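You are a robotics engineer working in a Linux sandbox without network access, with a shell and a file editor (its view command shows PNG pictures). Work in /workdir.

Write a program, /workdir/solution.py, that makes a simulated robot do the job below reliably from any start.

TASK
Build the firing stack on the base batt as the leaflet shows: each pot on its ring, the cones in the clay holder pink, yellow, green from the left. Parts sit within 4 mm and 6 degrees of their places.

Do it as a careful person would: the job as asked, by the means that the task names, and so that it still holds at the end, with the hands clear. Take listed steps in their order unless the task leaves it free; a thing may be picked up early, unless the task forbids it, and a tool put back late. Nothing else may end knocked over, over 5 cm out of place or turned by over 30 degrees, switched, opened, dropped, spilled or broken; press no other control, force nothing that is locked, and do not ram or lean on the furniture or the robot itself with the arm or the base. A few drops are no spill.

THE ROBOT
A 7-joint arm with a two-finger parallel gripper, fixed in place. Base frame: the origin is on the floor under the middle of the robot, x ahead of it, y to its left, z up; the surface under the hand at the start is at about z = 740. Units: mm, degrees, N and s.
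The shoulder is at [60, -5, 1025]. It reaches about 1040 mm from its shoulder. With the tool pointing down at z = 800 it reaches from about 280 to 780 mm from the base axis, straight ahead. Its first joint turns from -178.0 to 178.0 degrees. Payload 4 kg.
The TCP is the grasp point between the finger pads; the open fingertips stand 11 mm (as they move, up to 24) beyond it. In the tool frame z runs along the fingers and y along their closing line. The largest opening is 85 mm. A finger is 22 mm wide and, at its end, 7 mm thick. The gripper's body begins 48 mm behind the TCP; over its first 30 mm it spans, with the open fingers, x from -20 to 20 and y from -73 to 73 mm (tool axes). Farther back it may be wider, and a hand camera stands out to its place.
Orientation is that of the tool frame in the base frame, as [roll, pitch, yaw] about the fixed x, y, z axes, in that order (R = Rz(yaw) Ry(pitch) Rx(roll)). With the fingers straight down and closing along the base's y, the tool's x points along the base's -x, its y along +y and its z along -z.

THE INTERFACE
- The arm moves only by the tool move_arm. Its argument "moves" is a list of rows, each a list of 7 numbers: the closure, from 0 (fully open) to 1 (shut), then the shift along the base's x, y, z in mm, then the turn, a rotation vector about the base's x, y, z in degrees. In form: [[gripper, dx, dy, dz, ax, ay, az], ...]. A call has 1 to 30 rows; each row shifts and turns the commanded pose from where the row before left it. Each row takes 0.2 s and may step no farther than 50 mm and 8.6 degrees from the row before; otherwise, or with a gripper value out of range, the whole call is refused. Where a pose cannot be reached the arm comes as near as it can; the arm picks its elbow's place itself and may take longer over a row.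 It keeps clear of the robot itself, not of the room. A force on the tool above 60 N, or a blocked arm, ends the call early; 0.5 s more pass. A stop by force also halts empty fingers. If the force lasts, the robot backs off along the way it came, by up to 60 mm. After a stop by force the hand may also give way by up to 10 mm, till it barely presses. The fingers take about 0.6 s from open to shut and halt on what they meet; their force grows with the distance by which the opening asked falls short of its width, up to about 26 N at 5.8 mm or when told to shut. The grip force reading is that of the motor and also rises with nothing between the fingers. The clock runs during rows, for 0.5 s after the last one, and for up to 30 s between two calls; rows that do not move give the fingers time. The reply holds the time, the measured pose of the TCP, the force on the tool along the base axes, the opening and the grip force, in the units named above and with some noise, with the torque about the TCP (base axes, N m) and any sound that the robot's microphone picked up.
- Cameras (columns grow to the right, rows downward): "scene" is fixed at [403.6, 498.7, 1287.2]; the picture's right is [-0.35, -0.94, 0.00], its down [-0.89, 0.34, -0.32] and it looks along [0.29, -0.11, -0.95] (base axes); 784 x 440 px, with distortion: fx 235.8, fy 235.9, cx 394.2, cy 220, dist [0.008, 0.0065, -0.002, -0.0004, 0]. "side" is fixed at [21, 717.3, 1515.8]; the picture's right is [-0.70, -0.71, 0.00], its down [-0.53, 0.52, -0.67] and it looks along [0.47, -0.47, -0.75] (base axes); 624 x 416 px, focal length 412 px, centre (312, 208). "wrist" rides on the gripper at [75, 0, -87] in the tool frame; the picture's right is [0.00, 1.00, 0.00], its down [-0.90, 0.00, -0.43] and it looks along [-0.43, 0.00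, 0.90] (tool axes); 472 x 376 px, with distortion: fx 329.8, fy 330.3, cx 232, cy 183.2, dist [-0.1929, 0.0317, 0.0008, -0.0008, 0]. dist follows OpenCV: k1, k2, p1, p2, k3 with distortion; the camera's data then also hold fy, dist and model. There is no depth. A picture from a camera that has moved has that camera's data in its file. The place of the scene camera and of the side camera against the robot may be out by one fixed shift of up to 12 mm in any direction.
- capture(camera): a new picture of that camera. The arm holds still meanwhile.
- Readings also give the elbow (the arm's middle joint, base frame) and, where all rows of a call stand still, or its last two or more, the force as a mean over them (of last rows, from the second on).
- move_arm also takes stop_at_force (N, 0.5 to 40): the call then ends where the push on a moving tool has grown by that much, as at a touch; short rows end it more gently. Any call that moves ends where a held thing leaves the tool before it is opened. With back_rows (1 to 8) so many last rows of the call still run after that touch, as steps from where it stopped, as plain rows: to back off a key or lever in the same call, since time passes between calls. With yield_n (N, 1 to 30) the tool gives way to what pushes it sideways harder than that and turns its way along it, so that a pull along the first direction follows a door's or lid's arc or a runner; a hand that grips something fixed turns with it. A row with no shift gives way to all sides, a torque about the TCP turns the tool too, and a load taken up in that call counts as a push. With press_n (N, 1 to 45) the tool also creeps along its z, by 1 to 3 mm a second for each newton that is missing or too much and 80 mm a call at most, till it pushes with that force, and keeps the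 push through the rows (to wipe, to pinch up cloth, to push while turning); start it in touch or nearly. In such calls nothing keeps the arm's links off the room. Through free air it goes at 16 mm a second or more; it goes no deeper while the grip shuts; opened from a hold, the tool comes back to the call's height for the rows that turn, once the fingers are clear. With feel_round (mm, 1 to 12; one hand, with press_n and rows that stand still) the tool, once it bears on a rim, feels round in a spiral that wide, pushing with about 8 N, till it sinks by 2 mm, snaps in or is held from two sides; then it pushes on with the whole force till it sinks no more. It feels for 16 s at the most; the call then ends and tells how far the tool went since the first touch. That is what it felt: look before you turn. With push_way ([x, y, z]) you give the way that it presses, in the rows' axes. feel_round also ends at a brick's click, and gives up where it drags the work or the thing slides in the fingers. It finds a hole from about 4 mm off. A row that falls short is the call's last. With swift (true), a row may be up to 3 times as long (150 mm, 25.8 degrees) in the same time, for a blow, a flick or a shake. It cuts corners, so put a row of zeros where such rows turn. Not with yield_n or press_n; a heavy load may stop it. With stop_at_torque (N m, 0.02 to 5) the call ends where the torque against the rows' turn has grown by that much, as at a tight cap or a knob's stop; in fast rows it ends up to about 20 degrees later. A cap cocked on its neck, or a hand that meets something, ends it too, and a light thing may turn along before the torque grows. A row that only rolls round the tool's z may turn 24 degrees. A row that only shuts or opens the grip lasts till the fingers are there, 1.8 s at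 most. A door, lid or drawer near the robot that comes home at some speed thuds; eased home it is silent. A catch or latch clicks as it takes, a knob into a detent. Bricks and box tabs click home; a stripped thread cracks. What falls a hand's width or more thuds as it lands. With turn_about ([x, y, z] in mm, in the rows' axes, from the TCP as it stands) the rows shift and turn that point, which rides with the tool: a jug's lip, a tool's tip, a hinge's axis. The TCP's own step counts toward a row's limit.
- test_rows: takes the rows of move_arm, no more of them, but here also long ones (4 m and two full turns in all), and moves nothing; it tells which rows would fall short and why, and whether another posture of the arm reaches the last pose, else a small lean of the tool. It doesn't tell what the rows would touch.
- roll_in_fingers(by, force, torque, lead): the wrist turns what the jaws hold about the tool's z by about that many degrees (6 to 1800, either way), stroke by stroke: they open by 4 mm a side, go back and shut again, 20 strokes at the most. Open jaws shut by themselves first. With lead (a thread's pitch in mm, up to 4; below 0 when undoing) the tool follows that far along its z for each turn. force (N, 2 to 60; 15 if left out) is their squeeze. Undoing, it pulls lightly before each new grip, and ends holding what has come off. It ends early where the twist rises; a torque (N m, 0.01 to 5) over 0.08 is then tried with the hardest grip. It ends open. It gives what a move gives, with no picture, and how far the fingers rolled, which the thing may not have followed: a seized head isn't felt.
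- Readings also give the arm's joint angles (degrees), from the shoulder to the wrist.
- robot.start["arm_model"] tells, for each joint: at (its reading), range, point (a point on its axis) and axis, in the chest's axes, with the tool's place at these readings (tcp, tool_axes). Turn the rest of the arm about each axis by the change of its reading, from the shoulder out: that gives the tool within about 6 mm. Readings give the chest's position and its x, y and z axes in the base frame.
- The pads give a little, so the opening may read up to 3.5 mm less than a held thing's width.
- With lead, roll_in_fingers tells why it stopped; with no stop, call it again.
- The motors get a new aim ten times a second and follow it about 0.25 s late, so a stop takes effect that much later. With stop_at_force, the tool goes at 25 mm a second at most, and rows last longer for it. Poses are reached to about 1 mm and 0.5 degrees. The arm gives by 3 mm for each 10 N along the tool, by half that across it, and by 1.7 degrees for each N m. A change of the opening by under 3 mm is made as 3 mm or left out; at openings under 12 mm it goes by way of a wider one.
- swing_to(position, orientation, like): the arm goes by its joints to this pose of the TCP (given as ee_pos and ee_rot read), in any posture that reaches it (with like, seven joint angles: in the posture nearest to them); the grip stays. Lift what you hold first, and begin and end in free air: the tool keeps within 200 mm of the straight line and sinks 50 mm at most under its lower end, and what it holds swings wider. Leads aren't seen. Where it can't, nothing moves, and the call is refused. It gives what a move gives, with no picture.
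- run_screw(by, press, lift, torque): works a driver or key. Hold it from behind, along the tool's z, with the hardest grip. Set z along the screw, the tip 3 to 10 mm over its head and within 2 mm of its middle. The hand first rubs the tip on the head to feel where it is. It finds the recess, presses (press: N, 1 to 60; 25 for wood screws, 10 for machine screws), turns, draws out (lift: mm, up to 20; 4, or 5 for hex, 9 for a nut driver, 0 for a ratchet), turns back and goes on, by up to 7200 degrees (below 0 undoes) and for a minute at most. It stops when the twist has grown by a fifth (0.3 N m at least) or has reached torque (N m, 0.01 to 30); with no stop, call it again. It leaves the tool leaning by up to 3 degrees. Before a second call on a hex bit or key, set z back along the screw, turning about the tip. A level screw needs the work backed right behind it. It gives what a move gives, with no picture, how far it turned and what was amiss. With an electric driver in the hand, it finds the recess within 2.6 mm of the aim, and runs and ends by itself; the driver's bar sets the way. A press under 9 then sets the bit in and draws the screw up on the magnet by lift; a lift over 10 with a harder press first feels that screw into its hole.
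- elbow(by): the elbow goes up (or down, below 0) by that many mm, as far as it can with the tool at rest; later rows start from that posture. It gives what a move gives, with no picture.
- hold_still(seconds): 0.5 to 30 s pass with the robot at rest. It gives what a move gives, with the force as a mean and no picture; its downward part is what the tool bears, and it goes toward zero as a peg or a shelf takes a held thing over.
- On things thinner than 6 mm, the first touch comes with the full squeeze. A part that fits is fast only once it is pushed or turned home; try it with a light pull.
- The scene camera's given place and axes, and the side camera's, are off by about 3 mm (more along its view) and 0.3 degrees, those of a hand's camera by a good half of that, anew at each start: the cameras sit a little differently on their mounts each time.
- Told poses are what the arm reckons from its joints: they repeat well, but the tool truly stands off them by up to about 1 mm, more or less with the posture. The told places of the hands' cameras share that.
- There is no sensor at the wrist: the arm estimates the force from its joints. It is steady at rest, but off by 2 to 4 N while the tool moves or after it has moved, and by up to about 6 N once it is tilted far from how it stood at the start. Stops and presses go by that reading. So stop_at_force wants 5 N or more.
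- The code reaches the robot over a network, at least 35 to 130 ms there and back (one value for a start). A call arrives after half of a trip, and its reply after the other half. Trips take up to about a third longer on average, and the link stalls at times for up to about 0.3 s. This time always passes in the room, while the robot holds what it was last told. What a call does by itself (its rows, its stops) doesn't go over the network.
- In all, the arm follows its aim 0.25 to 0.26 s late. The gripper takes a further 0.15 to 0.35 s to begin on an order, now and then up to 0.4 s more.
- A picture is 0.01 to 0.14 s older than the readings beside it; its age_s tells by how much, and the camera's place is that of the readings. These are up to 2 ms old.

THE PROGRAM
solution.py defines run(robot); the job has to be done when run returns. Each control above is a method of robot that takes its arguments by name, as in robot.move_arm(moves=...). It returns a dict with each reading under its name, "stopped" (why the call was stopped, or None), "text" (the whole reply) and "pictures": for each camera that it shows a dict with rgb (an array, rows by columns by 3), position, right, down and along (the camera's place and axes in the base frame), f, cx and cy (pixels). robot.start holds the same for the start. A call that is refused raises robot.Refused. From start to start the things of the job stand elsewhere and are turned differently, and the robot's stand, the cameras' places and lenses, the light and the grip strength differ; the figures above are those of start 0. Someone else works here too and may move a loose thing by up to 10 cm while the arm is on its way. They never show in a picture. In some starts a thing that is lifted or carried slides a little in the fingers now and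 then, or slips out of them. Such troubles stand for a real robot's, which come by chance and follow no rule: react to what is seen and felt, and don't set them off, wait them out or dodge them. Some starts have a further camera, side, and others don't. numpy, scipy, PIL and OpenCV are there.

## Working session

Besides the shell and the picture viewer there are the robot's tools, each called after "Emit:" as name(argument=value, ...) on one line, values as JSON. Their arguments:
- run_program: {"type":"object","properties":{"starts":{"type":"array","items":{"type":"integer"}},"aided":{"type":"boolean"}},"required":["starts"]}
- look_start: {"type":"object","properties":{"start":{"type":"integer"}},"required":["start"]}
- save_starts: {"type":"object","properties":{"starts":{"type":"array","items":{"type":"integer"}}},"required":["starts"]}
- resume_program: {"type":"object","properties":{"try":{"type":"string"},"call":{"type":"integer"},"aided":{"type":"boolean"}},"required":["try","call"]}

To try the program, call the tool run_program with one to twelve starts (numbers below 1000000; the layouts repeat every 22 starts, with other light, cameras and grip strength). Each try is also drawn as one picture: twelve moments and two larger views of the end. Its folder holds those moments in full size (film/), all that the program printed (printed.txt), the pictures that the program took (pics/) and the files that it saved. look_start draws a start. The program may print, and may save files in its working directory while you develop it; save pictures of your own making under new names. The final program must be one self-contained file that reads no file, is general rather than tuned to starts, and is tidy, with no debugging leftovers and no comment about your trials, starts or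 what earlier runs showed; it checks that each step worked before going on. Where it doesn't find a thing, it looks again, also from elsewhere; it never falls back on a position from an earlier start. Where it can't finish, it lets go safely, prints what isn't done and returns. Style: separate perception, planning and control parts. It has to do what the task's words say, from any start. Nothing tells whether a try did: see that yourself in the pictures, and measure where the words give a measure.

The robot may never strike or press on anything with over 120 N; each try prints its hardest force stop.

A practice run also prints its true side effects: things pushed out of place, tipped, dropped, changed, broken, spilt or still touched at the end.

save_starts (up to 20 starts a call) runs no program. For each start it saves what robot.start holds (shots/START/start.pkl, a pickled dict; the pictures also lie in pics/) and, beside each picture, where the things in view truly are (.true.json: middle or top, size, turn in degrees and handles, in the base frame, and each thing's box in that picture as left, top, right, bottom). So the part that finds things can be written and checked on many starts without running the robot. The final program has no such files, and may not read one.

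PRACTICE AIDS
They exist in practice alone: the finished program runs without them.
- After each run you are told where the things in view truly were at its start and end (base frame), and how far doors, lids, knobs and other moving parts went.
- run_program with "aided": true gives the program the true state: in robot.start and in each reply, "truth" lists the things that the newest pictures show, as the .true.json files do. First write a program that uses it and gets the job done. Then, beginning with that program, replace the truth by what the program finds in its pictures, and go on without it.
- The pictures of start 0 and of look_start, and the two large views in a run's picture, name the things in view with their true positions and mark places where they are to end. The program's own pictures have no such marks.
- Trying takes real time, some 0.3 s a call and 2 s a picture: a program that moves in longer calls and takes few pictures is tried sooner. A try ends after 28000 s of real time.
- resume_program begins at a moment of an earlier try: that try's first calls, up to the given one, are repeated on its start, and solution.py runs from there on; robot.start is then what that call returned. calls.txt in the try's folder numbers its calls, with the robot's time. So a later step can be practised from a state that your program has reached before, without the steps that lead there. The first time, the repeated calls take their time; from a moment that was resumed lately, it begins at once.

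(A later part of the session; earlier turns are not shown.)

```bash
cd /workdir && cat src/e_planner.py src/f_arm.py
```

```text
# ======================================================================================
# Planning: grasps, routes and viewpoints
# ======================================================================================

APPROACH = 65.0       # how far before a grasp the hand stops to look
LIFT = 28.0           # how far a part goes straight up or down over its place
RELEASE_PLAY = 9.0    # by how much the fingers open to let go
LEANS = (0, 12, 22, 32, 42)
SIDE_LEANS = (45, 38, 52, 60, 75, 90, 110)
LEDGES = [(-100, 10, 16, -90), (100, 10, 16, 90), (-50, 75, 16, 180), (50, 75, 16, 180),
          (-100, 50, 16, -90), (100, 50, 16, 90)]


def hand_points(opening):
    return np.vstack([*finger_links(round(opening)), HAND_BODY])


def pad_points(opening):
    return np.vstack(finger_links(round(opening))[:2])


def backed(tool, distance):
    return shifted(tool, -distance * tool[:3, 2])


def grip_on(kind, height, yaw, lean, roll=0.0):
    """The tool in the part's frame, with the pads across its axis and their lowest corners at `height`."""
    bite = min(12.0, (kind.shape.height - height) / 2)
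    tool = tool_pose((0, 0, 0), yaw, lean) @ pose(turn=(roll, 0, 0))
    tool = backed(tool, finger_reach(kind.grip_width) - bite)
    return shifted(tool, (height - apply(tool, pad_points(kind.grip_width))[:, 2].min()) * UP)


def standing_grips(kind):
    ways = itertools.product(enumerate(kind.grip_heights), kind.grip_yaws, LEANS, kind.grip_rolls)
    for (rank, height), yaw, lean, roll in ways:
        yield 0.8 * rank + (lean / 25) ** 2 + (roll / 5) ** 2, grip_on(kind, height, yaw, lean, roll), kind.grip_width


def side_grips(part):
    """Grips across a round part that lies, with the fingertips just off the ground or just under its axis."""
    kind = part.kind
    levels = part.surface[:, 2].min() + 2.5, part.middle[2] - 7
    ways = itertools.product(enumerate((0.55, 0.4, 0.7)), enumerate(levels), SIDE_LEANS, (1, -1))
    for (rank, share), (shallow, level), lean, side in ways:
        grip = tool_pose((0, 0, share * kind.shape.height), 90 * side, lean * side)
        tool = part.pose @ grip
        lack = max(level - apply(tool, pad_points(kind.grip_width))[:, 2].min(), 0)
        yield 0.4 * rank + 2 * shallow + abs(lean - 45) / 30, backed(grip, lack / max(-tool[2, 2], 0.1)), kind.grip_width


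def end_grips(kind, depth):
    """Grips on both ends of a part that lies, with the fingertips this far under its axis."""
    length = kind.shape.height
    for side, lean in itertools.product((1, -1), (0, 20, -20, 40, -40)):
        from_above = tool_pose((0, -depth, length / 2), 90, 90) @ pose(turn=(0, 0, 90 * side))
        corner = pose((11 * np.sign(lean), 0, -finger_reach(length)))
        yield 3 + (lean / 25) ** 2, from_above @ pose(turn=(0, lean, 0)) @ corner, length


def tip_grips(kind):
    """Grips on a lying cone's tip. Pads slide off its slopes, so the tip has to jut out over a ledge."""
    for side, lean in itertools.product((1, -1), SIDE_LEANS):
        yield abs(lean - 45) / 30, grip_on(kind, kind.shape.height / 2 + 4, 90 * side, lean * side), 13.0


def grips_on(part):
    """The grips on a part that come from above, as (cost of the style, grip, width), plainest first."""
    kind = part.kind
    if not part.fallen:
        grips = standing_grips(kind)
    elif kind in CONES:
        grips = [*tip_grips(kind), *end_grips(kind, 0.3)]
    else:
        grips = [*side_grips(part), *(end_grips(kind, 9) if kind in (VASE, SHORT_PROP) else ())]
    return sorted((entry for entry in grips if (part.pose @ entry[1])[2, 2] < -0.4), key=lambda entry: entry[0])


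@dataclass
class Grasp:
    grip: np.ndarray  # the tool's pose in the part's frame
    width: float      # of the part between the pads
    opening: float    # of the fingers on their way in
    goal: np.ndarray  # where the part is set down
    cost: float
    stopover: bool = False


class Planner:
    def __init__(self, kinematics, scene):
        self.arm, self.scene = kinematics, scene
        self.failed = []  # poses of the tool that did not work out

    def clearance(self, points, ignored=(), horizon=30.0):
        """The least distance from these points to any part."""
        least, low, high = horizon, points.min(0), points.max(0)
        for part in self.scene.parts:
            shape = part.kind.shape
            if part in ignored or np.linalg.norm(part.middle - np.clip(part.middle, low, high)) > shape.bound + least:
                continue
            local = apply(inverse(part.pose), points)
            local = local[((local > shape.box[0] - least) & (local < shape.box[1] + least)).all(1)]
            if len(local):
                least = min(least, shape.gap(local).min())
        return least

    def hand_cost(self, part, place, grip, opening, rise):
        """Zero where the hand easily comes, sees and goes; infinite where it cannot reach or would touch."""
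        tool, shape = place @ grip, part.kind.shape
        strain = max(self.arm.strain(at) for at in (tool, shifted(tool, rise * UP), backed(tool, APPROACH)))
        hand = apply(tool, hand_points(opening))
        if strain == np.inf or hand[:, 2].min() < self.scene.table + 0.4:
            return np.inf
        way = np.vstack([hand - tool[:3, 2] * back for back in (0, 12, 30, APPROACH)])
        room = min(self.clearance(way, (part,)), 4 * (hand[:, 2].min() - self.scene.table) + 1.5)
        if room < 1.5 or shape.gap(apply(inverse(place), way)).min() < 0.8:
            return np.inf
        middle = apply(place, shape.middle)
        sights = np.vstack([np.linspace(apply(backed(tool, back), CAMERA_MOUNT[:3, 3]), middle, 30)[:-3]
                            for back in (0, APPROACH)])
        blind = self.clearance(sights, (part,), 5) < 2
        failures = sum(np.linalg.norm(tool[:3, 3] - other[:3, 3]) < 15
                       and np.linalg.norm(turn_of(tool @ inverse(other))) < 20 for other in self.failed)
        return strain + (max(12 - room, 0) / 5) ** 2 + self.overhang(hand, middle, shape) + 3 * blind + 4 * failures

    def overhang(self, hand, middle, shape):
        """A cost for reaching out beyond a far part, where the leaflet leans."""
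        outward = (middle - self.arm.shoulder) * (1, 1, 0)
        beyond = ((hand - middle) @ unit(outward) - 0.58 * (hand[:, 2] - self.scene.table)).max() - shape.radius
        return (max(beyond - 10, 0) / 15) ** 2 if np.linalg.norm(outward) > 600 else 0.0

    def grasp(self, part, goals):
        """The best grasp by which the part can be both taken and set down at one of the goals, or None."""
        best, places = Grasp(None, 0, 0, None, np.inf), {}
        for style, grip, width in grips_on(part):
            if style >= best.cost:
                break
            openings = [min(width + play, FULL_OPENING) for play in ((10,) if part.kind is SHELF else (22, 11))]
            pick, opening = min((self.hand_cost(part, part.pose, grip, opening, LIFT) + 0.7 * rank, opening)
                                for rank, opening in enumerate(openings))
            spin = self.arm.polar(part.pose @ grip)[3]
            for goal in goals if style + pick < best.cost else ():
                key = tuple((goal @ grip).round(2).flat)
                if key not in places:
                    places[key] = (self.hand_cost(part, goal, grip, width + RELEASE_PLAY, 2 * LIFT),
                                   self.arm.polar(goal @ grip)[3])
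                place, final_spin = places[key]
                cost = style + pick + place + abs(spin - final_spin) / 400 + abs(spin - 180) / 600
                if cost < best.cost:
                    best = Grasp(grip, width, opening, goal, cost)
        return best if best.cost < np.inf else None

    def rests_on_table(self, part, attitude):
        """For a few free spots of the table, nearest first, the poses of a part in this attitude."""
        spots = [np.append(spot, self.scene.table) for spot in self.scene.bare_spots
                 if 420 < np.linalg.norm(spot - self.arm.shoulder[:2]) < 700]
        chosen = []
        for spot in sorted(spots, key=lambda spot: np.linalg.norm(spot - part.middle)):
            apart = len(chosen) < 5 and all(np.linalg.norm(spot - other) > 70 for other in chosen)
            if apart and self.clearance(np.linspace(spot, spot + 30 * UP, 5), (part,), 60) >= 60:
                chosen.append(spot)
        return [[upright(*spot, yaw) @ attitude for yaw in range(0, 360, 15)] for spot in chosen]

    def rests_on_ledges(self, part):
        """For each free stretch of the batt's rim, the pose in which a lying part's tip juts out over it."""
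        rests = [Part(part.kind, batt.pose @ upright(*ledge) @ part.kind.resting(part.kind.tips[0]))
                 for batt in self.scene.parts if batt.kind is BATT for ledge in LEDGES]
        return [[rest.pose] for rest in rests if self.scene.has_room(rest)]

    def stopover(self, part, places, onward):
        """The best grasp that sets the part aside at one of the places, from where `onward` finds a next grasp."""
        options = []
        for rests in filter(lambda rests: self.grasp(part, rests), places):
            alike = not part.kind.period and tilt_of(rests[0]) < 1
            following = [onward(Part(part.kind, rest)) for rest in rests[:1 if alike else None]]
            costs = np.resize([grasp.cost if grasp else np.inf for grasp in following], len(rests))
            grasp = self.grasp(part, [rest for rest, cost in zip(rests, costs) if cost < costs.min() + 1.5])
            if grasp:
                options.append(replace(grasp, cost=grasp.cost + costs.min(), stopover=True))
                if options[-1].cost < 12:
                    break
        return min(options, key=lambda option: option.cost, default=None)

    def clearing_move(self, part, goal):
        """The grasp that stands a part on the table, from where it can later go to its goal."""
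        places = self.rests_on_table(part, np.eye(4))
        return self.stopover(part, places, lambda rested: self.grasp(rested, part.kind.twins(goal)))

    def turning_move(self, part):
        """The grasp that lays a fallen part down where it can be stood up."""
        lying = part.kind.resting(tilt_of(part.pose))
        places = self.rests_on_ledges(part) if part.kind in CONES else self.rests_on_table(part, lying)
        standing = [rest for rests in self.rests_on_table(part, np.eye(4))[:2] for rest in rests[::2]]
        return self.stopover(part, places, lambda rested: self.grasp(rested, standing))

    def next_move(self, part, goal):
        """The grasp that brings a part to its goal; failing that, one that stands it up or turns it aside."""
        grasp = None if part.fallen else self.grasp(part, part.kind.twins(goal))
        if not grasp and part.kind is not SHELF:
            grasp = self.clearing_move(part, goal)
        if not grasp and part.fallen:
            grasp = self.turning_move(part)
        return grasp

    def route(self, start, end, spin, opening, load=None):
        """Legs that lead up, round the shoulder and down, over all that stands in between."""
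        body = hand_points(opening)[::3]
        if load:
            body = np.vstack([body, apply(inverse(start), load.surface[::2])])

        def room(poses):
            clouds = [apply(tool, body) for tool in poses]
            return min(min(self.clearance(cloud, (load,), 22), cloud[:, 2].min() - self.scene.table) for cloud in clouds)

        needed, best = min(room([start, end]), 21) - 1, (-np.inf, None)
        needed_across = needed if np.linalg.norm(start[:2, 3] - end[:2, 3]) < 25 else 20
        swing = self.arm.swing(start, end, spin)
        for height in np.arange(min(start[2, 3], end[2, 3]), self.scene.table + 380, 20):
            raised = [self.arm.drawn_in(shifted(tool, max(height - tool[2, 3], 0) * UP)) for tool in swing]
            legs = [[self.arm.drawn_in(between(start, raised[0], k)) for k in (0.25, 0.5, 0.75, 1)], raised[1:],
                    [self.arm.drawn_in(between(raised[-1], end, k)) for k in (0.25, 0.5, 0.75)] + [end]]
            slack = min(room(legs[0] + legs[2]) - needed, room(legs[1]) - needed_across)
            best = max(best, (slack, legs), key=lambda entry: entry[0])
            if slack >= 0:
                break
        return best[1] or [[start], swing[1:]]

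    def viewpoint(self, target, distance, spin, tilt=0.0):
        """A pose from which the camera has the target in the free part of its picture."""
        azimuth = self.arm.polar(tool_pose(target, 0))[0]
        sight = CAMERA_MOUNT[:3, 3] + distance * unit(np.array([-0.3, 0, 1]))
        options = []
        for lean in (0, 10, 20, 30, 40, 50, -10, -20):
            tool = self.arm.from_polar(azimuth, 0, 0, spin, 0, -lean) @ pose(turn=(0, -tilt, 0))
            tool[:3, 3] = target - tool[:3, :3] @ sight
            while self.clearance(apply(tool, hand_points(FULL_OPENING))) < 25:
                tool = shifted(tool, 10 * UP)
            options.append((self.arm.strain(tool) + abs(lean) / 40, tool))
        return self.arm.drawn_in(min(options, key=lambda option: option[0])[1])
# ======================================================================================
# Control: moving the arm
# ======================================================================================

def paced(path, step, turn):
    """Poses along a path, one for each row, that start and end gently."""
    legs = [max(np.linalg.norm(b[:3, 3] - a[:3, 3]) / step, np.linalg.norm(turn_of(b @ inverse(a))) / turn, 1e-6)
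            for a, b in zip(path, path[1:])]
    marks = np.concatenate([[0], np.cumsum(legs)])
    if marks[-1] < 1e-3:
        return []
    count = int(np.ceil(marks[-1] + min(marks[-1], 1.5)))
    speeds = np.minimum(np.minimum(np.arange(count), np.arange(count)[::-1]) + 1, 2.5) / 2.5
    while marks[-1] > speeds.sum():
        speeds = np.insert(speeds, len(speeds) // 2, 1.0)
    places = np.interp(np.cumsum(speeds) / speeds.sum() * marks[-1], marks, np.arange(len(path)))
    legs = np.minimum(places.astype(int), len(path) - 2)
    return [between(path[leg], path[leg + 1], place - leg) for leg, place in zip(legs, places)]


class Arm:
    """Turns poses into rows, and keeps track of the commanded pose that rows start from."""

    def __init__(self, robot):
        self.robot = robot
        self.reading = robot.start
        self.aim = self.tool
        self.opening = FULL_OPENING

    @property
    def tool(self):
        turn = Rotation.from_euler("xyz", self.reading["ee_rot"], degrees=True)
        return pose(self.reading["ee_pos"], turn.as_rotvec(degrees=True))

    @property
    def width(self):
        return self.reading["width"]

    @property
    def lost_hold(self):
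        return self.width < 4 or "left the tool" in (self.reading["stopped"] or "")

    @property
    def spin(self):
        return self.reading["joint angles"][6] + 180

    @property
    def bent_back(self):
        return self.reading["joint angles"][5] < -5

    def send(self, poses, **options):
        """Runs one row for each pose. Returns whether the arm got through them."""
        for first in range(0, len(poses), 30):
            rows, closure = [], float(np.clip(1 - self.opening / FULL_OPENING, 0, 1))
            for target in poses[first:first + 30]:
                step = [*(target[:3, 3] - self.aim[:3, 3]), *turn_of(target @ inverse(self.aim))]
                rows.append([closure] + [round(float(value), 3) for value in step])
                self.aim = target
            self.reading = self.robot.move_arm(moves=rows, **options)
            if self.reading["stopped"] or "out of reach" in self.reading["text"]:
                self.aim = self.tool
                return False
        self.aim = between(self.aim, self.tool, 0.3)
        return True

    def follow(self, *legs, step=45.0, **options):
        """Goes along each leg, a list of poses, slowing at its end."""
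        poses = [self.aim]
        for leg in legs:
            poses += paced([poses[-1], *leg], step, 8.2)
        return self.send(poses[1:] + poses[-1:], **options)

    def swing_to(self, tool, like):
        """Goes to a pose by the joints, in the posture that is nearest to these joint angles."""
        turn = Rotation.from_matrix(tool[:3, :3]).as_euler("xyz", degrees=True)
        with contextlib.suppress(self.robot.Refused):
            self.reading = self.robot.swing_to(position=tool[:3, 3].tolist(), orientation=turn.tolist(),
                                               like=[float(angle) for angle in like])
        self.aim = self.tool

    def set_opening(self, opening):
        self.opening = opening
        self.send([self.aim])

    def picture(self):
        return self.robot.capture(camera="wrist")["pictures"]["wrist"]
```

```bash
cd /workdir && cat src/g_builder.py
```

```text
# ======================================================================================
# Control: looking round
# ======================================================================================

SWEEP_RADII, SWEEP_HEIGHT, SWEEP_STEP = (540.0, 600.0, 470.0), 350.0, 22.0
REACH = 900.0  # from the shoulder


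class Setback(Exception):
    """A try at a step failed; the step may be tried again."""


class Scout:
    """Moves the hand about, and keeps the scene up to date with its camera."""

    def __init__(self, robot):
        self.arm = Arm(robot)
        self.kinematics = Kinematics(robot.start)
        self.scene = Scene()
        self.planner = Planner(self.kinematics, self.scene)
        self.sweep_radii = itertools.cycle(SWEEP_RADII)
        self.middle = None

    def travel(self, tool, opening, load=None):
        """Goes to a pose over whatever stands in between. Returns whether the arm got there."""
        arm = self.arm
        for _ in range(2):
            if arm.bent_back:
                self.unbend()
            legs = self.planner.route(arm.aim, tool, arm.spin, max(opening, arm.width), load)
            if opening > max(arm.opening, arm.width) + 3:
                arm.follow(legs.pop(0))
            arm.opening = opening
            if arm.follow(*legs):
                return True
            if arm.reading["stopped"]:
                break
        return False

    def unbend(self):
        """Brings the arm back to its usual posture, high over the table."""
        arm, height = self.arm, self.scene.table + 380
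        arm.follow([shifted(arm.aim, (height - arm.aim[2, 3]) * UP)])
        azimuth = self.kinematics.polar(arm.tool)[0]
        arm.swing_to(self.kinematics.from_polar(azimuth, 500, height, 180), like=(azimuth, 20, 0, 70, 0, 90, 0))

    def look(self):
        return View(self.arm.picture(), self.arm.tool, self.arm.width, self.scene.eye)

    def look_at(self, target, distance, spins, tilt=0.0):
        """Views of a place from several sides."""
        views = []
        for spin in sorted(spins, reverse=self.arm.spin > 180):
            self.travel(self.planner.viewpoint(target, distance, spin, tilt), FULL_OPENING)
            views.append(self.look())
        return views

    def sweep(self):
        """Views of the whole table: the hand swings along it, there and back, looking ahead."""
        from_polar, table, radius = self.kinematics.from_polar, self.scene.table, next(self.sweep_radii)
        azimuth = home = self.kinematics.polar(self.arm.tool if self.middle is None else tool_pose(self.middle, 0))[0]
        way, views = (1 if self.arm.spin < 180 else -1), []
        for turns in range(3):
            while turns < 2 or (home - azimuth) * way > SWEEP_STEP / 2:
                self.travel(from_polar(azimuth, radius, table + SWEEP_HEIGHT, 180 - 90 * way), FULL_OPENING)
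                views.append(self.look())
                if self.middle is None:
                    self.scene.learn_table(views[-1])
                ahead = np.array([from_polar(azimuth + way * angle, far, table, 0)[:3, 3]
                                  for angle in (14, 18, 22, 26) for far in range(400, 800, 25)])
                following = azimuth + way * SWEEP_STEP
                if views[-1].table_share(ahead) < 0.25 or abs(following - home) > 135 or abs(following) > 160:
                    break
                azimuth = following
            way = -way
        return views

    def find_batt(self):
        """Returns the batt and the views of the table in which it was found."""
        self.scene.learn_table(self.look())
        for _ in SWEEP_RADII:
            views = self.sweep()
            for plate in self.scene.plates(views):
                close = self.look_at(plate.middle, 240, (85, 180, 275))
                batt = self.scene.adopt_batt(plate, close + best_views(views, plate))
                if batt:
                    return batt, views + close
        raise Setback("the batt was not found")

    def survey(self):
        """Finds the batt, on which the camera is calibrated, and all other parts. Returns the batt."""
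        scene = self.scene
        batt, views = self.find_batt()
        self.middle = batt.middle
        colours = scene.colour_map(views, self.middle)
        scene.bare_spots = colours.bare_spots(45)
        scene.discover(scene.lacking(), colours)
        if scene.lacking():
            scene.discover(scene.lacking(), scene.colour_map(self.sweep(), self.middle))
        return batt

    def verify(self, part, guess):
        """Takes a close look at a pose that a lost part may have. Returns whether it is there."""
        scene, part.pose = self.scene, guess
        scene.parts.append(part)
        if scene.examine(part, self.look_at(part.middle, 190 + part.kind.shape.bound, (120, 240))):
            return True
        scene.forget(part)
        return False

    def find_again(self, part, goal=None):
        """Looks for a part round where it was last known, then over the whole table. Returns whether it was found."""
        scene, last = self.scene, part.pose
        scene.forget(part)
        if goal is not None and agrees(part.kind, last, goal, 10, 20, height=50) and self.verify(part, goal):
            return True
        spot = np.append(last[:2, 3], scene.table)
        for survey in (lambda: scene.colour_map(self.look_at(spot, 370, (110, 180, 250)), spot, 280),
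                       lambda: scene.colour_map(self.sweep(), self.middle)):
            guesses = [guess for guess in scene.search(part.kind, survey(), spot) if self.kinematics.polar(guess)[1] < REACH]
            if any(self.verify(part, guess) for guess in guesses[:3]):
                return True
        part.pose = last
        return False


# ======================================================================================
# Control: handling one part
# ======================================================================================

TOUCH = 6.0  # N
NUDGES = [(0, 0), (0, 0), (0.9, 0), (-0.9, 0), (0, 0.9), (0, -0.9)]


class Handler:
    """Takes parts and sets them down, and knows what the fingers hold."""

    def __init__(self, scout):
        self.scout, self.arm, self.scene, self.planner = scout, scout.arm, scout.scene, scout.planner
        self.load, self.grip, self.taken_from = None, None, None

    def approach(self, part, goal, plan, neighbours):
        """Brings the open hand before the part, where it has just been seen. Returns `plan`'s grasp, if any."""
        scout, scene = self.scout, self.scene
        for _ in range(5):
            if part not in scene.parts and not scout.find_again(part, goal):
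                raise Setback(f"the {part.kind.name} was not found")
            grasp, expected = plan(part, goal), part.pose
            if grasp is None:
                return None
            if not scout.travel(backed(expected @ grasp.grip, APPROACH), grasp.opening):
                self.planner.failed.append(expected @ grasp.grip)
                continue
            view = scout.look()
            turns = range(-50, 61, 10) if part.kind in CONES and not part.fallen else (-3, 0, 3)
            if scene.track(part, [view], RESTING, 7, turns) < CONFIRMED or not scene.has_colour(part, [view]):
                self.planner.failed.append(expected @ grasp.grip)
                scene.forget(part)
                continue
            gone = [other for other in neighbours if other in scene.parts and scene.is_gone(other, view)]
            for other in gone:
                scout.find_again(other)
            if not gone and agrees(part.kind, part.pose, expected, 4, 6):
                return grasp
        raise Setback(f"the {part.kind.name} does not stay in place")

    def take(self, part, grasp):
        """Reaches for the part, looks whether it is still there, grips it and lifts it."""
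        arm, scene, expected = self.arm, self.scene, part.pose
        tool = expected @ grasp.grip
        if not arm.follow([backed(tool, APPROACH - 15)], [tool], step=8, stop_at_force=TOUCH + 2):
            self.planner.failed.append(tool)
            if np.linalg.norm(arm.tool[:3, 3] - tool[:3, 3]) > 2:
                self.let_go(grasp.opening)
                raise Setback(f"the hand met something on its way to the {part.kind.name}")
        view = self.scout.look()
        in_view = traces_of(part, [view], scene.parts)
        if in_view and scene.track(part, [view], RESTING, 4) < GONE or not agrees(part.kind, part.pose, expected, 4, 12):
            self.let_go(grasp.opening)
            raise Setback(f"the {part.kind.name} has moved")
        arm.set_opening(0)
        if abs(arm.width - grasp.width + 1) > (8 if part.fallen else 4.5):
            self.planner.failed.append(tool)
            self.let_go(grasp.opening)
            raise Setback(f"the fingers missed the {part.kind.name}")
        scene.track(part, [self.scout.look()], GRIPPED, 3)
        self.load, self.grip, self.taken_from = part, inverse(part.pose) @ arm.tool, part.pose
        arm.follow([shifted(arm.aim, LIFT * UP)], step=14)
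        self.check_load()

    def check_load(self):
        """Moves the load's model along with the hand, and notices if the fingers are empty."""
        part = self.load
        part.pose = self.arm.tool @ inverse(self.grip)
        if self.arm.lost_hold:
            self.scene.forget(part)
            self.let_go(0)
            raise Setback(f"the {part.kind.name} slipped out of the fingers")

    def let_go(self, opening):
        arm, self.load = self.arm, None
        arm.set_opening(opening)
        arm.follow([backed(arm.aim, APPROACH)], step=20)

    def carry(self, place, height):
        """Brings the load this high over a place."""
        arrived = self.scout.travel(shifted(place, height * UP) @ self.grip, 0, self.load)
        self.check_load()
        if not arrived:
            self.planner.failed.append(place @ self.grip)
            raise Setback(f"the arm did not get the {self.load.kind.name} to its place")

    def sight(self):
        """Measures how the load sits in the fingers. Returns the view."""
        self.check_load()
        view, load = self.scout.look(), self.load
        support, held = self.scene.track(load, [view], IN_HAND), load.pose
        if support < 0.5:
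            slid = self.scene.track(load, [view], SLID, 14, range(-24, 25, 6), view.tool[:3, [2, 0]].T)
            if slid < support + 0.08:
                load.pose = held
        self.grip = inverse(load.pose) @ view.tool
        return view

    def tool_over(self, place, height):
        """The tool's pose that holds the load this high over a place."""
        return shifted(self.load.kind.nearest_twin(place, self.load.pose), height * UP) @ self.grip

    def seat(self, locate, entry):
        """Lowers the load on the place that `locate` finds in a view. Returns whether it went home."""
        arm, place = self.arm, locate(self.sight())
        for nudge in NUDGES:
            for _ in range(3):
                arm.follow([self.tool_over(place, entry + 4)], step=10)
                place = locate(self.sight())
                if np.linalg.norm((self.tool_over(place, entry + 4) - arm.tool)[:3, 3]) < 1.5:
                    break
            over, under = (shifted(self.tool_over(place, height), (*nudge, 0)) for height in (entry + 2, -6))
            arm.follow([over], [under], step=2, stop_at_force=TOUCH)
            place = locate(self.sight())
            if agrees(self.load.kind, self.load.pose, place, 2.2, 4, height=max(entry / 2, 3)):
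                return True
            arm.follow([shifted(arm.aim, 5 * UP)])
        return False

    def release(self):
        """Lets go of the load and backs off. Returns a view of it."""
        self.let_go(self.arm.width + RELEASE_PLAY)
        return self.scout.look()

    def set_aside(self, place):
        """Sets the load down where nothing has to fit."""
        arm, part = self.arm, self.load
        self.carry(place, LIFT)
        self.sight()
        arm.follow([self.tool_over(place, 16)], step=10)
        arm.follow([self.tool_over(place, -12)], step=2, stop_at_force=TOUCH)
        self.check_load()
        self.scene.track(part, [self.release()], SET_DOWN, 4)

    def put_back(self):
        """Frees the hand: the load goes back where it came from, or else down where it is."""
        try:
            if self.load:
                self.set_aside(self.taken_from)
        except Setback:
            if self.load:
                drop = self.load.surface[:, 2].min() - self.scene.table + 10
                self.arm.follow([shifted(self.arm.aim, -drop * UP)], step=4, stop_at_force=TOUCH)
                self.scene.forget(self.load)
                self.release()


# ======================================================================================
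# Control: building the stack
# ======================================================================================

TRIES_PER_STEP = 7


class Builder:
    """Works through the leaflet's steps, and goes back to any part that does not sit right."""

    def __init__(self, robot):
        self.scout = Scout(robot)
        self.handler, self.scene = Handler(self.scout), self.scout.scene
        self.parts = {}   # the part that each step uses, by the step's name
        self.done = set()
        self.tries = collections.Counter()

    @property
    def open_steps(self):
        return [step for step in STEPS if step.name not in self.done]

    @property
    def stack(self):
        return [self.parts["batt"]] + [self.parts[step.name] for step in STEPS if step.name in self.done]

    def part_for(self, step):
        if step.name not in self.parts:
            spare = [part for part in self.scene.parts if part.kind is step.kind and part not in self.parts.values()]
            self.parts[step.name] = spare[0] if spare else Part(step.kind, self.parts["batt"].pose)
        return self.parts[step.name]

    def place_of(self, step):
        """Where a step's part belongs: between its place on the batt and that on its own base."""
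        batt, base = self.parts["batt"].pose, self.parts[step.base]
        on_batt = batt @ pose(step.on_batt)
        on_base = base.kind.nearest_twin(base.pose, batt) @ pose(step.place)
        return between(on_batt, on_base, step.follow)

    def locate(self, step, view):
        """The step's place, after the stack has been measured in this view."""
        if not self.scene.track_together(self.stack, [view]):
            raise Setback("the stack is not where it was")
        base = self.parts[step.base]
        if base.kind is not BATT and self.scene.plain_views(base, [view]) or step.follow == 1:
            self.scene.track(base, [view], SETTLED, 2)
        return self.place_of(step)

    def sits_right(self, step, slack=0.0):
        """Whether a step's part is well inside the tolerance; the margin narrows with each try."""
        shift = min(step.leeway + 0.4 * (self.tries[step] - 1) + slack, 3.4)
        turn = 8 if step.kind in CONES else 4.5  # a cone's turn is hard to see, and is set by its socket
        return agrees(step.kind, self.parts[step.name].pose, self.place_of(step), shift, turn, height=3.5)

    def resting_on(self, step):
        return [later for later in STEPS if later.base == step.name and later.name in self.done]

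    def loose_parts(self, apart_from):
        return [part for part in self.scene.parts if part is not apart_from and part not in self.stack]

    def put_aside(self, part, goal):
        """Stands a part on the bare table, from where it can later go to its goal."""
        grasp = self.handler.approach(part, goal, self.scout.planner.clearing_move, self.loose_parts(part))
        if not grasp:
            raise Setback(f"the {part.kind.name} is in the way")
        self.done -= {name for name in self.done if self.parts[name] is part}
        self.handler.take(part, grasp)
        self.handler.set_aside(grasp.goal)

    def make_room(self, part):
        """Puts aside the loose part that stands nearest to one that the hand cannot get at."""
        goals = {step.kind: self.parts["batt"].pose @ pose(step.on_batt) for step in STEPS if step.kind is not SHELF}
        gaps = {other: other.gap(part.surface).min() for other in self.loose_parts(part) if other.kind in goals}
        if min(gaps.values(), default=np.inf) < 70:
            nearest = min(gaps, key=gaps.get)
            self.put_aside(nearest, goals[nearest.kind])

    def build(self, step):
        """Brings a step's part to its place, by way of the bare table where one grasp cannot do it."""
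        handler, part = self.handler, self.part_for(step)
        for later in self.resting_on(step):
            self.put_aside(self.parts[later.name], self.place_of(later))
        for _ in range(4):
            grasp = handler.approach(part, self.place_of(step), self.scout.planner.next_move, self.loose_parts(part))
            if not grasp:
                self.make_room(part)
                self.scene.forget(part)
                raise Setback(f"no grasp suits the {part.kind.name}")
            if self.sits_right(step, slack=-0.5):
                return
            handler.take(part, grasp)
            if not grasp.stopover:
                break
            handler.set_aside(grasp.goal)
        else:
            raise Setback(f"the {part.kind.name} does not come to lie within reach")
        handler.carry(grasp.goal, step.entry + LIFT)
        if not handler.seat(functools.partial(self.locate, step), step.entry):
            self.scout.planner.failed.append(grasp.goal @ grasp.grip)
            raise Setback(f"the {step.name} does not go home")
        view = handler.release()
        self.locate(step, view)
        if self.scene.track(part, [view], SET_DOWN, 3) < CONFIRMED or not self.sits_right(step):
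            raise Setback(f"the {step.name} does not sit right")

    def find_stack(self):
        """Finds the batt anew, and moves the models of all that stands on it along."""
        batt, *carried = self.stack
        before = batt.pose
        self.scene.parts = [part for part in self.scene.parts if part not in carried]
        if not self.scout.find_again(batt):
            self.scene.parts.append(batt)
        for part in carried:
            part.pose = batt.pose @ inverse(before) @ part.pose
        self.scene.parts += carried

    def is_amiss(self, step, views):
        """Whether the views show that a finished step's part is out of place or gone."""
        part = self.parts[step.name]
        plain = self.scene.plain_views(part, views)
        support = self.scene.track(part, plain, SET_DOWN, 3) if plain else 1.0
        return not self.sits_right(step, slack=2) or support < GONE and not self.resting_on(step)

    def inspect(self):
        """Measures the stack from both sides, and reopens the steps of uncovered parts that are amiss."""
        for _ in range(2):
            heights = [part.middle[2] for part in self.stack]
            middle = np.append(self.parts["batt"].middle[:2], (min(heights) + max(heights)) / 2)
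            views = self.scout.look_at(middle, 290, (105, 255), tilt=20)
            if self.scene.track_together(self.stack, views):
                break
            self.find_stack()
        for part in self.stack:
            self.scene.track(part, views, SETTLED)
        finished = [step for step in STEPS if step.name in self.done]
        for step in reversed(finished):
            if (step.kind is not SHELF or step is finished[-1]) and self.is_amiss(step, views):
                print(f"{step.name}: out of place")
                self.done.remove(step.name)
            if step.kind is SHELF:
                break

    def run(self):
        self.parts["batt"] = self.scout.survey()
        while self.open_steps and self.tries[self.open_steps[0]] < TRIES_PER_STEP:
            step = self.open_steps[0]
            self.tries[step] += 1
            try:
                self.build(step)
                self.done.add(step.name)
                if SHELF in [following.kind for following in [step] + self.open_steps[:1]]:
                    self.inspect()
            except Setback as setback:
                print(f"{step.name}: {setback}")
                self.handler.put_back()
                self.inspect()


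def run(robot):
    builder = Builder(robot)
    try:
        builder.run()
    except Setback as setback:
        print(setback)
    missing = ", ".join(step.name for step in builder.open_steps)
    print(f"Not done: {missing}." if missing else "The stack is built.")
```

```bash
cd /workdir && cat devtail.py ev4.sh ev.py faults.py faults2.py t38.py t39.py; ls runs | tail -30
```

```text
# ---------------- development logging (not part of the final program)
import pickle as _pk, sys as _sys, traceback as _tb, time as _time
_LOG = dict(views=[], tracks=[], moves=[], notes=[]); _B = []
_print = print
def _arm(): return _B[0].scout.arm
def _note(*a):
    _LOG['notes'].append(f"{_arm().reading['t']:6.1f} v{len(_LOG['views'])-1:<3d} " + ' '.join(map(str, a)))
def print(*a):
    _note('##', *a); _print(f"[{_arm().reading['t']:.0f}s]", *a)
def _f(a, n=1): return '(' + ' '.join(f'{x:.{n}f}' for x in np.ravel(a)) + ')'
_vi = View.__init__
def _vinit(self, picture, tool, opening, eye):
    _vi(self, picture, tool, opening, eye); self.index = len(_LOG['views'])
    _LOG['views'].append(dict(picture=picture, tool=tool, opening=opening, eye=(eye.mount, eye.zoom, eye.table_warmth), truth=_arm().reading.get('truth'), by=_sys._getframe(2).f_code.co_name,
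                              parts=[(p.kind.name, p.pose) for p in _B[0].scene.parts], t=_arm().reading['t']))
View.__init__ = _vinit
_tr = Scene.track
def _track(self, part, views, spreads, *a, **k):
    p0 = part.pose; s = _tr(self, part, views, spreads, *a, **k); D = part.pose @ inverse(p0); by = _sys._getframe(1).f_code.co_name
    _LOG['tracks'].append(dict(view=views[0].index, kind=part.kind.name, before=p0, after=part.pose, support=s, by=by, spreads=spreads))
    if by not in ('inspect', 'is_gone') or by == 'is_gone' and s < CONFIRMED:
        _note('  track', by, part.kind.name, 'ok' if s > CONFIRMED else 'LOST', f's{s:.2f} d', _f(part.pose[:3, 3] - p0[:3, 3]), _f(turn_of(D)))
    return s
Scene.track = _track
_rf = refine
def refine(group, *a, **k):
    s = _rf(group, *a, **k); _LOG['last'] = s; return s
_tt = Scene.track_together
def _ttrack(self, group, views):
    p0 = group[0].pose; _LOG['last'] = -1; ok = _tt(self, group, views); p = group[0].pose
    _note('  stack', 'ok' if ok else 'LOST', f"s{_LOG['last']:.2f} d", _f(p[:3, 3] - p0[:3, 3]), _f(turn_of(p @ inverse(p0)))); return ok
Scene.track_together = _ttrack
_sd = Arm.send
def _send(self, poses, **o):
    ok = _sd(self, poses, **o); r = self.reading
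    _LOG['moves'].append(dict(target=poses[-1], tool=self.tool, ok=ok, reading={k: v for k, v in r.items() if k not in ('pictures', 'truth')}, options=o, n=len(poses)))
    heard = [l for l in r['text'].split('\n') if 'sound' in l or 'heard' in l]
    if not ok or heard: _note('  move', 'ok' if ok else 'STOP', str(r['stopped'])[:48], 'left', _f(poses[-1][:3, 3] - self.tool[:3, 3]), 'F', _f(r['ft_force']), 'w', r['width'], heard or '', *(('q', _f(r['joint angles'], 0)) if not r['stopped'] else ()))
    return ok
Arm.send = _send
def _wrap(cls, name, show):
    f = getattr(cls, name)
    def g(self, *a, **k):
        t = _time.process_time(); r = f(self, *a, **k); _note(name, show(self, r, *a), f'[{_time.process_time() - t:.0f}s cpu]' if _time.process_time() - t > 6 else ''); return r
    setattr(cls, name, g)
def _err(b, step):
    p = b.parts[step.name].pose; e = inverse(step.kind.nearest_twin(b.place_of(step), p)) @ p; return step.name + ' ' + _f(e[:3, 3]) + _f(turn_of(e))
_wrap(Scout, 'survey', lambda b, r: f"{len(b.scene.parts)} table {b.scene.table:.1f} zoom {b.scene.eye.zoom:.4f} lacking {[k.name for k in b.scene.lacking()]} spots {len(b.scene.bare_spots)}")
_wrap(Handler, 'take', lambda b, r, part, g: f"{part.kind.name} w {b.arm.width} cost {g.cost:.1f} lean {180 - tilt_of(g.grip):.0f} polar {_f(b.scout.kinematics.polar(b.arm.tool)[:4], 0)} q {_f(b.arm.reading['joint angles'], 0)}" + ' STOPOVER' * g.stopover)
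_wrap(Handler, 'seat', lambda b, r, *a: f"{r}")
_wrap(Handler, 'set_aside', lambda b, r, p: f"{_f(p[:3, 3], 0)} tilt {tilt_of(p):.0f}")
_wrap(Builder, 'is_amiss', lambda b, r, step, v: f"{r} {_err(b, step)}")
_wrap(Builder, 'build', lambda b, r, step: f"{_err(b, step)}")
_wrap(Builder, 'inspect', lambda b, r: f"open {len(b.open_steps)}")
_wrap(Scout, 'find_again', lambda b, r, part, *a: f"{r} {part.kind.name} {_f(part.pose[:3, 3])} tilt {tilt_of(part.pose):.0f}")
_wrap(Scene, 'search', lambda b, r, kind, c, spot: f"{kind.name} {[(_f(p[:3, 3], 0), round(tilt_of(p))) for p in r[:3]]}")
_wrap(Planner, 'stopover', lambda b, r, part, att, on: f"{part.kind.name} {r and (round(r.cost, 1), _f(r.goal[:3, 3], 0))}")
_wrap(Scout, 'unbend', lambda b, r: _f(b.arm.reading['joint angles'], 0))
_wrap(Builder, 'put_aside', lambda b, r, part, g: part.kind.name)
_bi = Builder.__init__
def _binit(self, robot): _bi(self, robot); _B[:] = [self]
Builder.__init__ = _binit
_run = run
def run(robot):
    try:
        _run(robot)
    except Exception:
        _print(_tb.format_exc()[-900:]); _note(_tb.format_exc()); raise
    finally:
        _LOG['start'] = {k: v for k, v in robot.start.items() if k != 'pictures'}; _LOG['placed'] = {n: p.pose for n, p in _B[0].parts.items()}; _LOG['spots'] = _B[0].scene.bare_spots
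        _pk.dump(_LOG, open('log.pkl', 'wb')); open('notes.txt', 'w').write('\n'.join(_LOG['notes']) + '\n')
#!/bin/bash
for d in /workdir/runs/$1_*; do echo == $d; grep "##\|DROP\|search\|find_again\|stopover\|set_aside (\|STOPOVER\|stack LOST\|seat False" $d/notes.txt | cut -c1-${2:-150}; done
from lab import *
NAMES={'tall kiln prop':[(*p,63) for p in PEGS],'short kiln prop':[(*p,135) for p in PEGS],'slotted shelf':[(0,0,98),(0,0,156)],'cone holder':[(*HOLDER_PLACE,23)],'salt jar':[(*RINGS[0],37)],'salt jar lid':[(*RINGS[0],64)],'bud vase':[(*RINGS[1],49)],'firing cone':[(x,y+HOLDER_PLACE[1],50) for x,y in SOCKETS]}
def errors(truth):
    b=[t for t in truth if t['name']=='base batt'][0]; B=upright(*b['centre'][:2],740,b['yaw']); out={}
    for t in truth:
        if t['name'] in NAMES:
            c=np.array(t['centre'],float)
            if t['name']=='firing cone': c=c-2.75*heading(t['yaw']+90)
            p=apply(inverse(B),c); E=p-np.array(NAMES[t['name']]); i=np.linalg.norm(E,axis=1).argmin()
            yaw=wrap(t['yaw']-b['yaw'],120 if 'cone'==t['name'][-4:] else 360) if t['name'] in('slotted shelf','cone holder','firing cone') else 0
            out[t['name'].split()[0][:5]+t['name'].split()[-1][:4]+str(i)]=np.array([*E[i],yaw,t['tilt']])
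    return out
if __name__=='__main__':
    A={}
    for d in sorted(sum([glob.glob(f'runs/{a}*') for a in sys.argv[1:] if a!='-m'],[])):
        L=runlog(d[5:]); tr=[v['truth'] for v in L['views'] if v['truth']]
        if not tr: continue
        e=errors(tr[-1]); w=sorted(e,key=lambda k:-np.linalg.norm(e[k][:3]))[:3]
        print(d[5:],len(e),' '.join(f'{k}{np.round(e[k][:3],1)}' for k in w),'yaw',max(abs(v[3]) for v in e.values()),'tilt',max(v[4] for v in e.values()))
        for k in e:
            if np.linalg.norm(e[k][:3])<6: A.setdefault(k,[]).append(e[k])
    if '-m' in sys.argv:
        for k in sorted(A): print(k,np.mean(A[k],0)[:4],np.std(A[k],0)[:2])

# ---------------- development only: deliberate drops
_DROP = {k: 1 for k in ('yellow cone', 'vase', 'tall prop', 'shelf', 'dish', 'cup', 'bowl', 'short prop')}
_tk = Handler.take
def _take(self, part, grasp):
    _tk(self, part, grasp)
    if _DROP.get(part.kind.name) and not grasp.stopover:
        _DROP[part.kind.name] -= 1; arm = self.arm
        rng = np.random.default_rng(int(abs(arm.tool[0, 3]) * 10)); tilt = 0 if part.kind is SHELF else rng.choice([0, 10, 20]) * rng.choice([-1, 1])
        arm.follow([shifted(arm.aim, rng.uniform(0, 15) * UP) @ pose(turn=(0, tilt, 0))])
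        _note('DROP', part.kind.name, 'tilt', tilt)
        arm.set_opening(arm.width + 9); arm.follow([shifted(arm.aim, 70 * UP)]); arm.set_opening(0)
        self.check_load()
Handler.take = _take

# ---------------- development only: deliberate hard drops
_DROP = {k: 1 for k in ('jar', 'vase', 'tall prop', 'cup', 'bowl', 'short prop')}
_tk = Handler.take
def _take(self, part, grasp):
    _tk(self, part, grasp)
    if _DROP.get(part.kind.name) and not grasp.stopover:
        _DROP[part.kind.name] -= 1; arm = self.arm; K = self.scout.kinematics
        rng = np.random.default_rng(int(abs(arm.tool[0, 3]) * 10)); spots = self.planner.rests_on_table(part, np.eye(4))
        for _ in range(6000):
            spot = spots[rng.integers(len(spots))][0][:3, 3]
            T = upright(*spot + 55 * UP, rng.uniform(0, 360)) @ pose(turn=(62, 0, 0)) @ upright(0, 0, 0, rng.uniform(0, 360)) @ pose(-part.kind.shape.middle) @ self.grip
            if abs(T[2, 1]) > .15 or T[2, 2] > -.3: continue
            H = apply(T, hand_points(70))
            if max(K.strain(T), K.strain(shifted(T, 70 * UP))) < .5 and abs(T[2, 1]) < .15 and H[:, 2].min() > 750 and self.planner.clearance(H, (part,)) > 12: break
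        else: return
        self.scout.travel(T, 0, part); self.check_load()
        _note('DROP', part.kind.name)
        arm.set_opening(arm.width + 12); arm.follow([shifted(arm.aim, 70 * UP)]); arm.set_opening(0)
        self.check_load()
Handler.take = _take
from t17 import *
L,S,K,P=setup('031_start770019',110)
print([(i,L['views'][i]['by'][:2]) for i in range(107,120)])
keep=lambda p: p.kind is BATT or np.linalg.norm(p.middle[:2]-(405,330))>115 or p.kind is TALL_PROP and p.pose[0,3]<440
S.parts=[p for p in S.parts if keep(p)]
V=[getview(L,i) for i in (110,111,112)]
for v in V: v.eye=S.eye
C=S.colour_map(V,np.array([405,330,740.]),280)
last={SHELF:(430,330,870),TALL_PROP:(445,371,756),LID:(375,393,791),VASE:(469,300,756),JAR:(375,393,756),CONES[2]:(392,273,761),CONES[1]:(369,290,761),CONES[0]:(348,311,761),HOLDER:(371,295,756)}
found=[]
for kind,at in last.items():
    t=time.time(); G=S.search(kind,C,np.array([*at[:2],740.]))
    print(kind.name,[(g[:3,3].round().tolist(),round(tilt_of(g))) for g in G[:3]],round(time.time()-t))
    for g in ([upright(*at,-44)] if kind is LID else [])+G[:3]:
        t=time.time(); p=Part(kind,g); S.parts.append(p); W=[V[0],V[2]]; ok=S.examine(p,W)
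        print('   ',ok,p.middle.round(),round(yaw_of(p.pose)),round(tilt_of(p.pose)),round(refine([Part(kind,p.pose)],W,[o for o in S.parts if o is not p],RESTING),2),round(time.time()-t))
        if ok: found.append(p); break
        S.forget(p)
cv2.imwrite('v/a.png',np.hstack([overlay(v,found,S.parts,2,crop=(80,20,500,340)) for v in (V[0],V[2])])[...,::-1])
from lab import *
ims=[]
for d in ['031_start770019','024_start30','023_start50','024_start24','020_start37','023_start32']:
    L=runlog(d); T=[t for t in L['tracks'] if t['kind']=='shelf' and t['by']=='take']
    if not T: continue
    H=T[0]['after']; i0=T[1]['view']+1; best=[]
    for i in range(i0,len(L['views'])):
        e=L['views'][i]; cam=e['tool']@CAMERA_MOUNT; q=apply(inverse(cam),apply(H,[(-100,-75,0),(100,75,0),(100,-75,0),(-100,75,0)])); px=q[:,:2]/np.maximum(q[:,2:],1)*330
        if (np.abs(px[:,0])<250).all() and (px[:,1]>-190).all() and (px[:,1]<90).all(): best.append((np.linalg.norm(cam[:3,3]-H[:3,3]),i))
    if not best: continue
    v=getview(L,min(best)[1]); k=2; g=np.array([[1/k,0,-120],[0,-1/k,95],[0,0,0],[0,0,1]])
    im=cv2.warpPerspective(u8(v),v.lens@inverse(v.camera)[:3]@H@g,(240*k,190*k),flags=cv2.INTER_CUBIC|cv2.WARP_INVERSE_MAP)
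    for x in range(-100,101,20): cv2.line(im,((x+120)*k,0),((x+120)*k,400),(0,0,255) if x else (255,0,0),1)
    for y in range(-80,81,20): cv2.line(im,(0,(95-y)*k),(480,(95-y)*k),(0,0,255) if y else (255,0,0),1)
    ims.append(im)
cv2.imwrite('v/a.png',np.hstack(ims[:3])[...,::-1]); print(len(ims))
023_start29
023_start32
023_start50
024_start24
024_start26
024_start30
025_start2200
025_start2201
025_start2202
025_start2203
025_start2204
025_start2205
025_start2206
025_start2207
025_start2208
025_start2209
025_start2210
025_start2211
031_start2211
031_start3305
031_start3319
031_start4402
031_start4409
031_start55007
031_start66018
031_start770002
031_start770009
031_start770013
031_start770019
031_start77777
```

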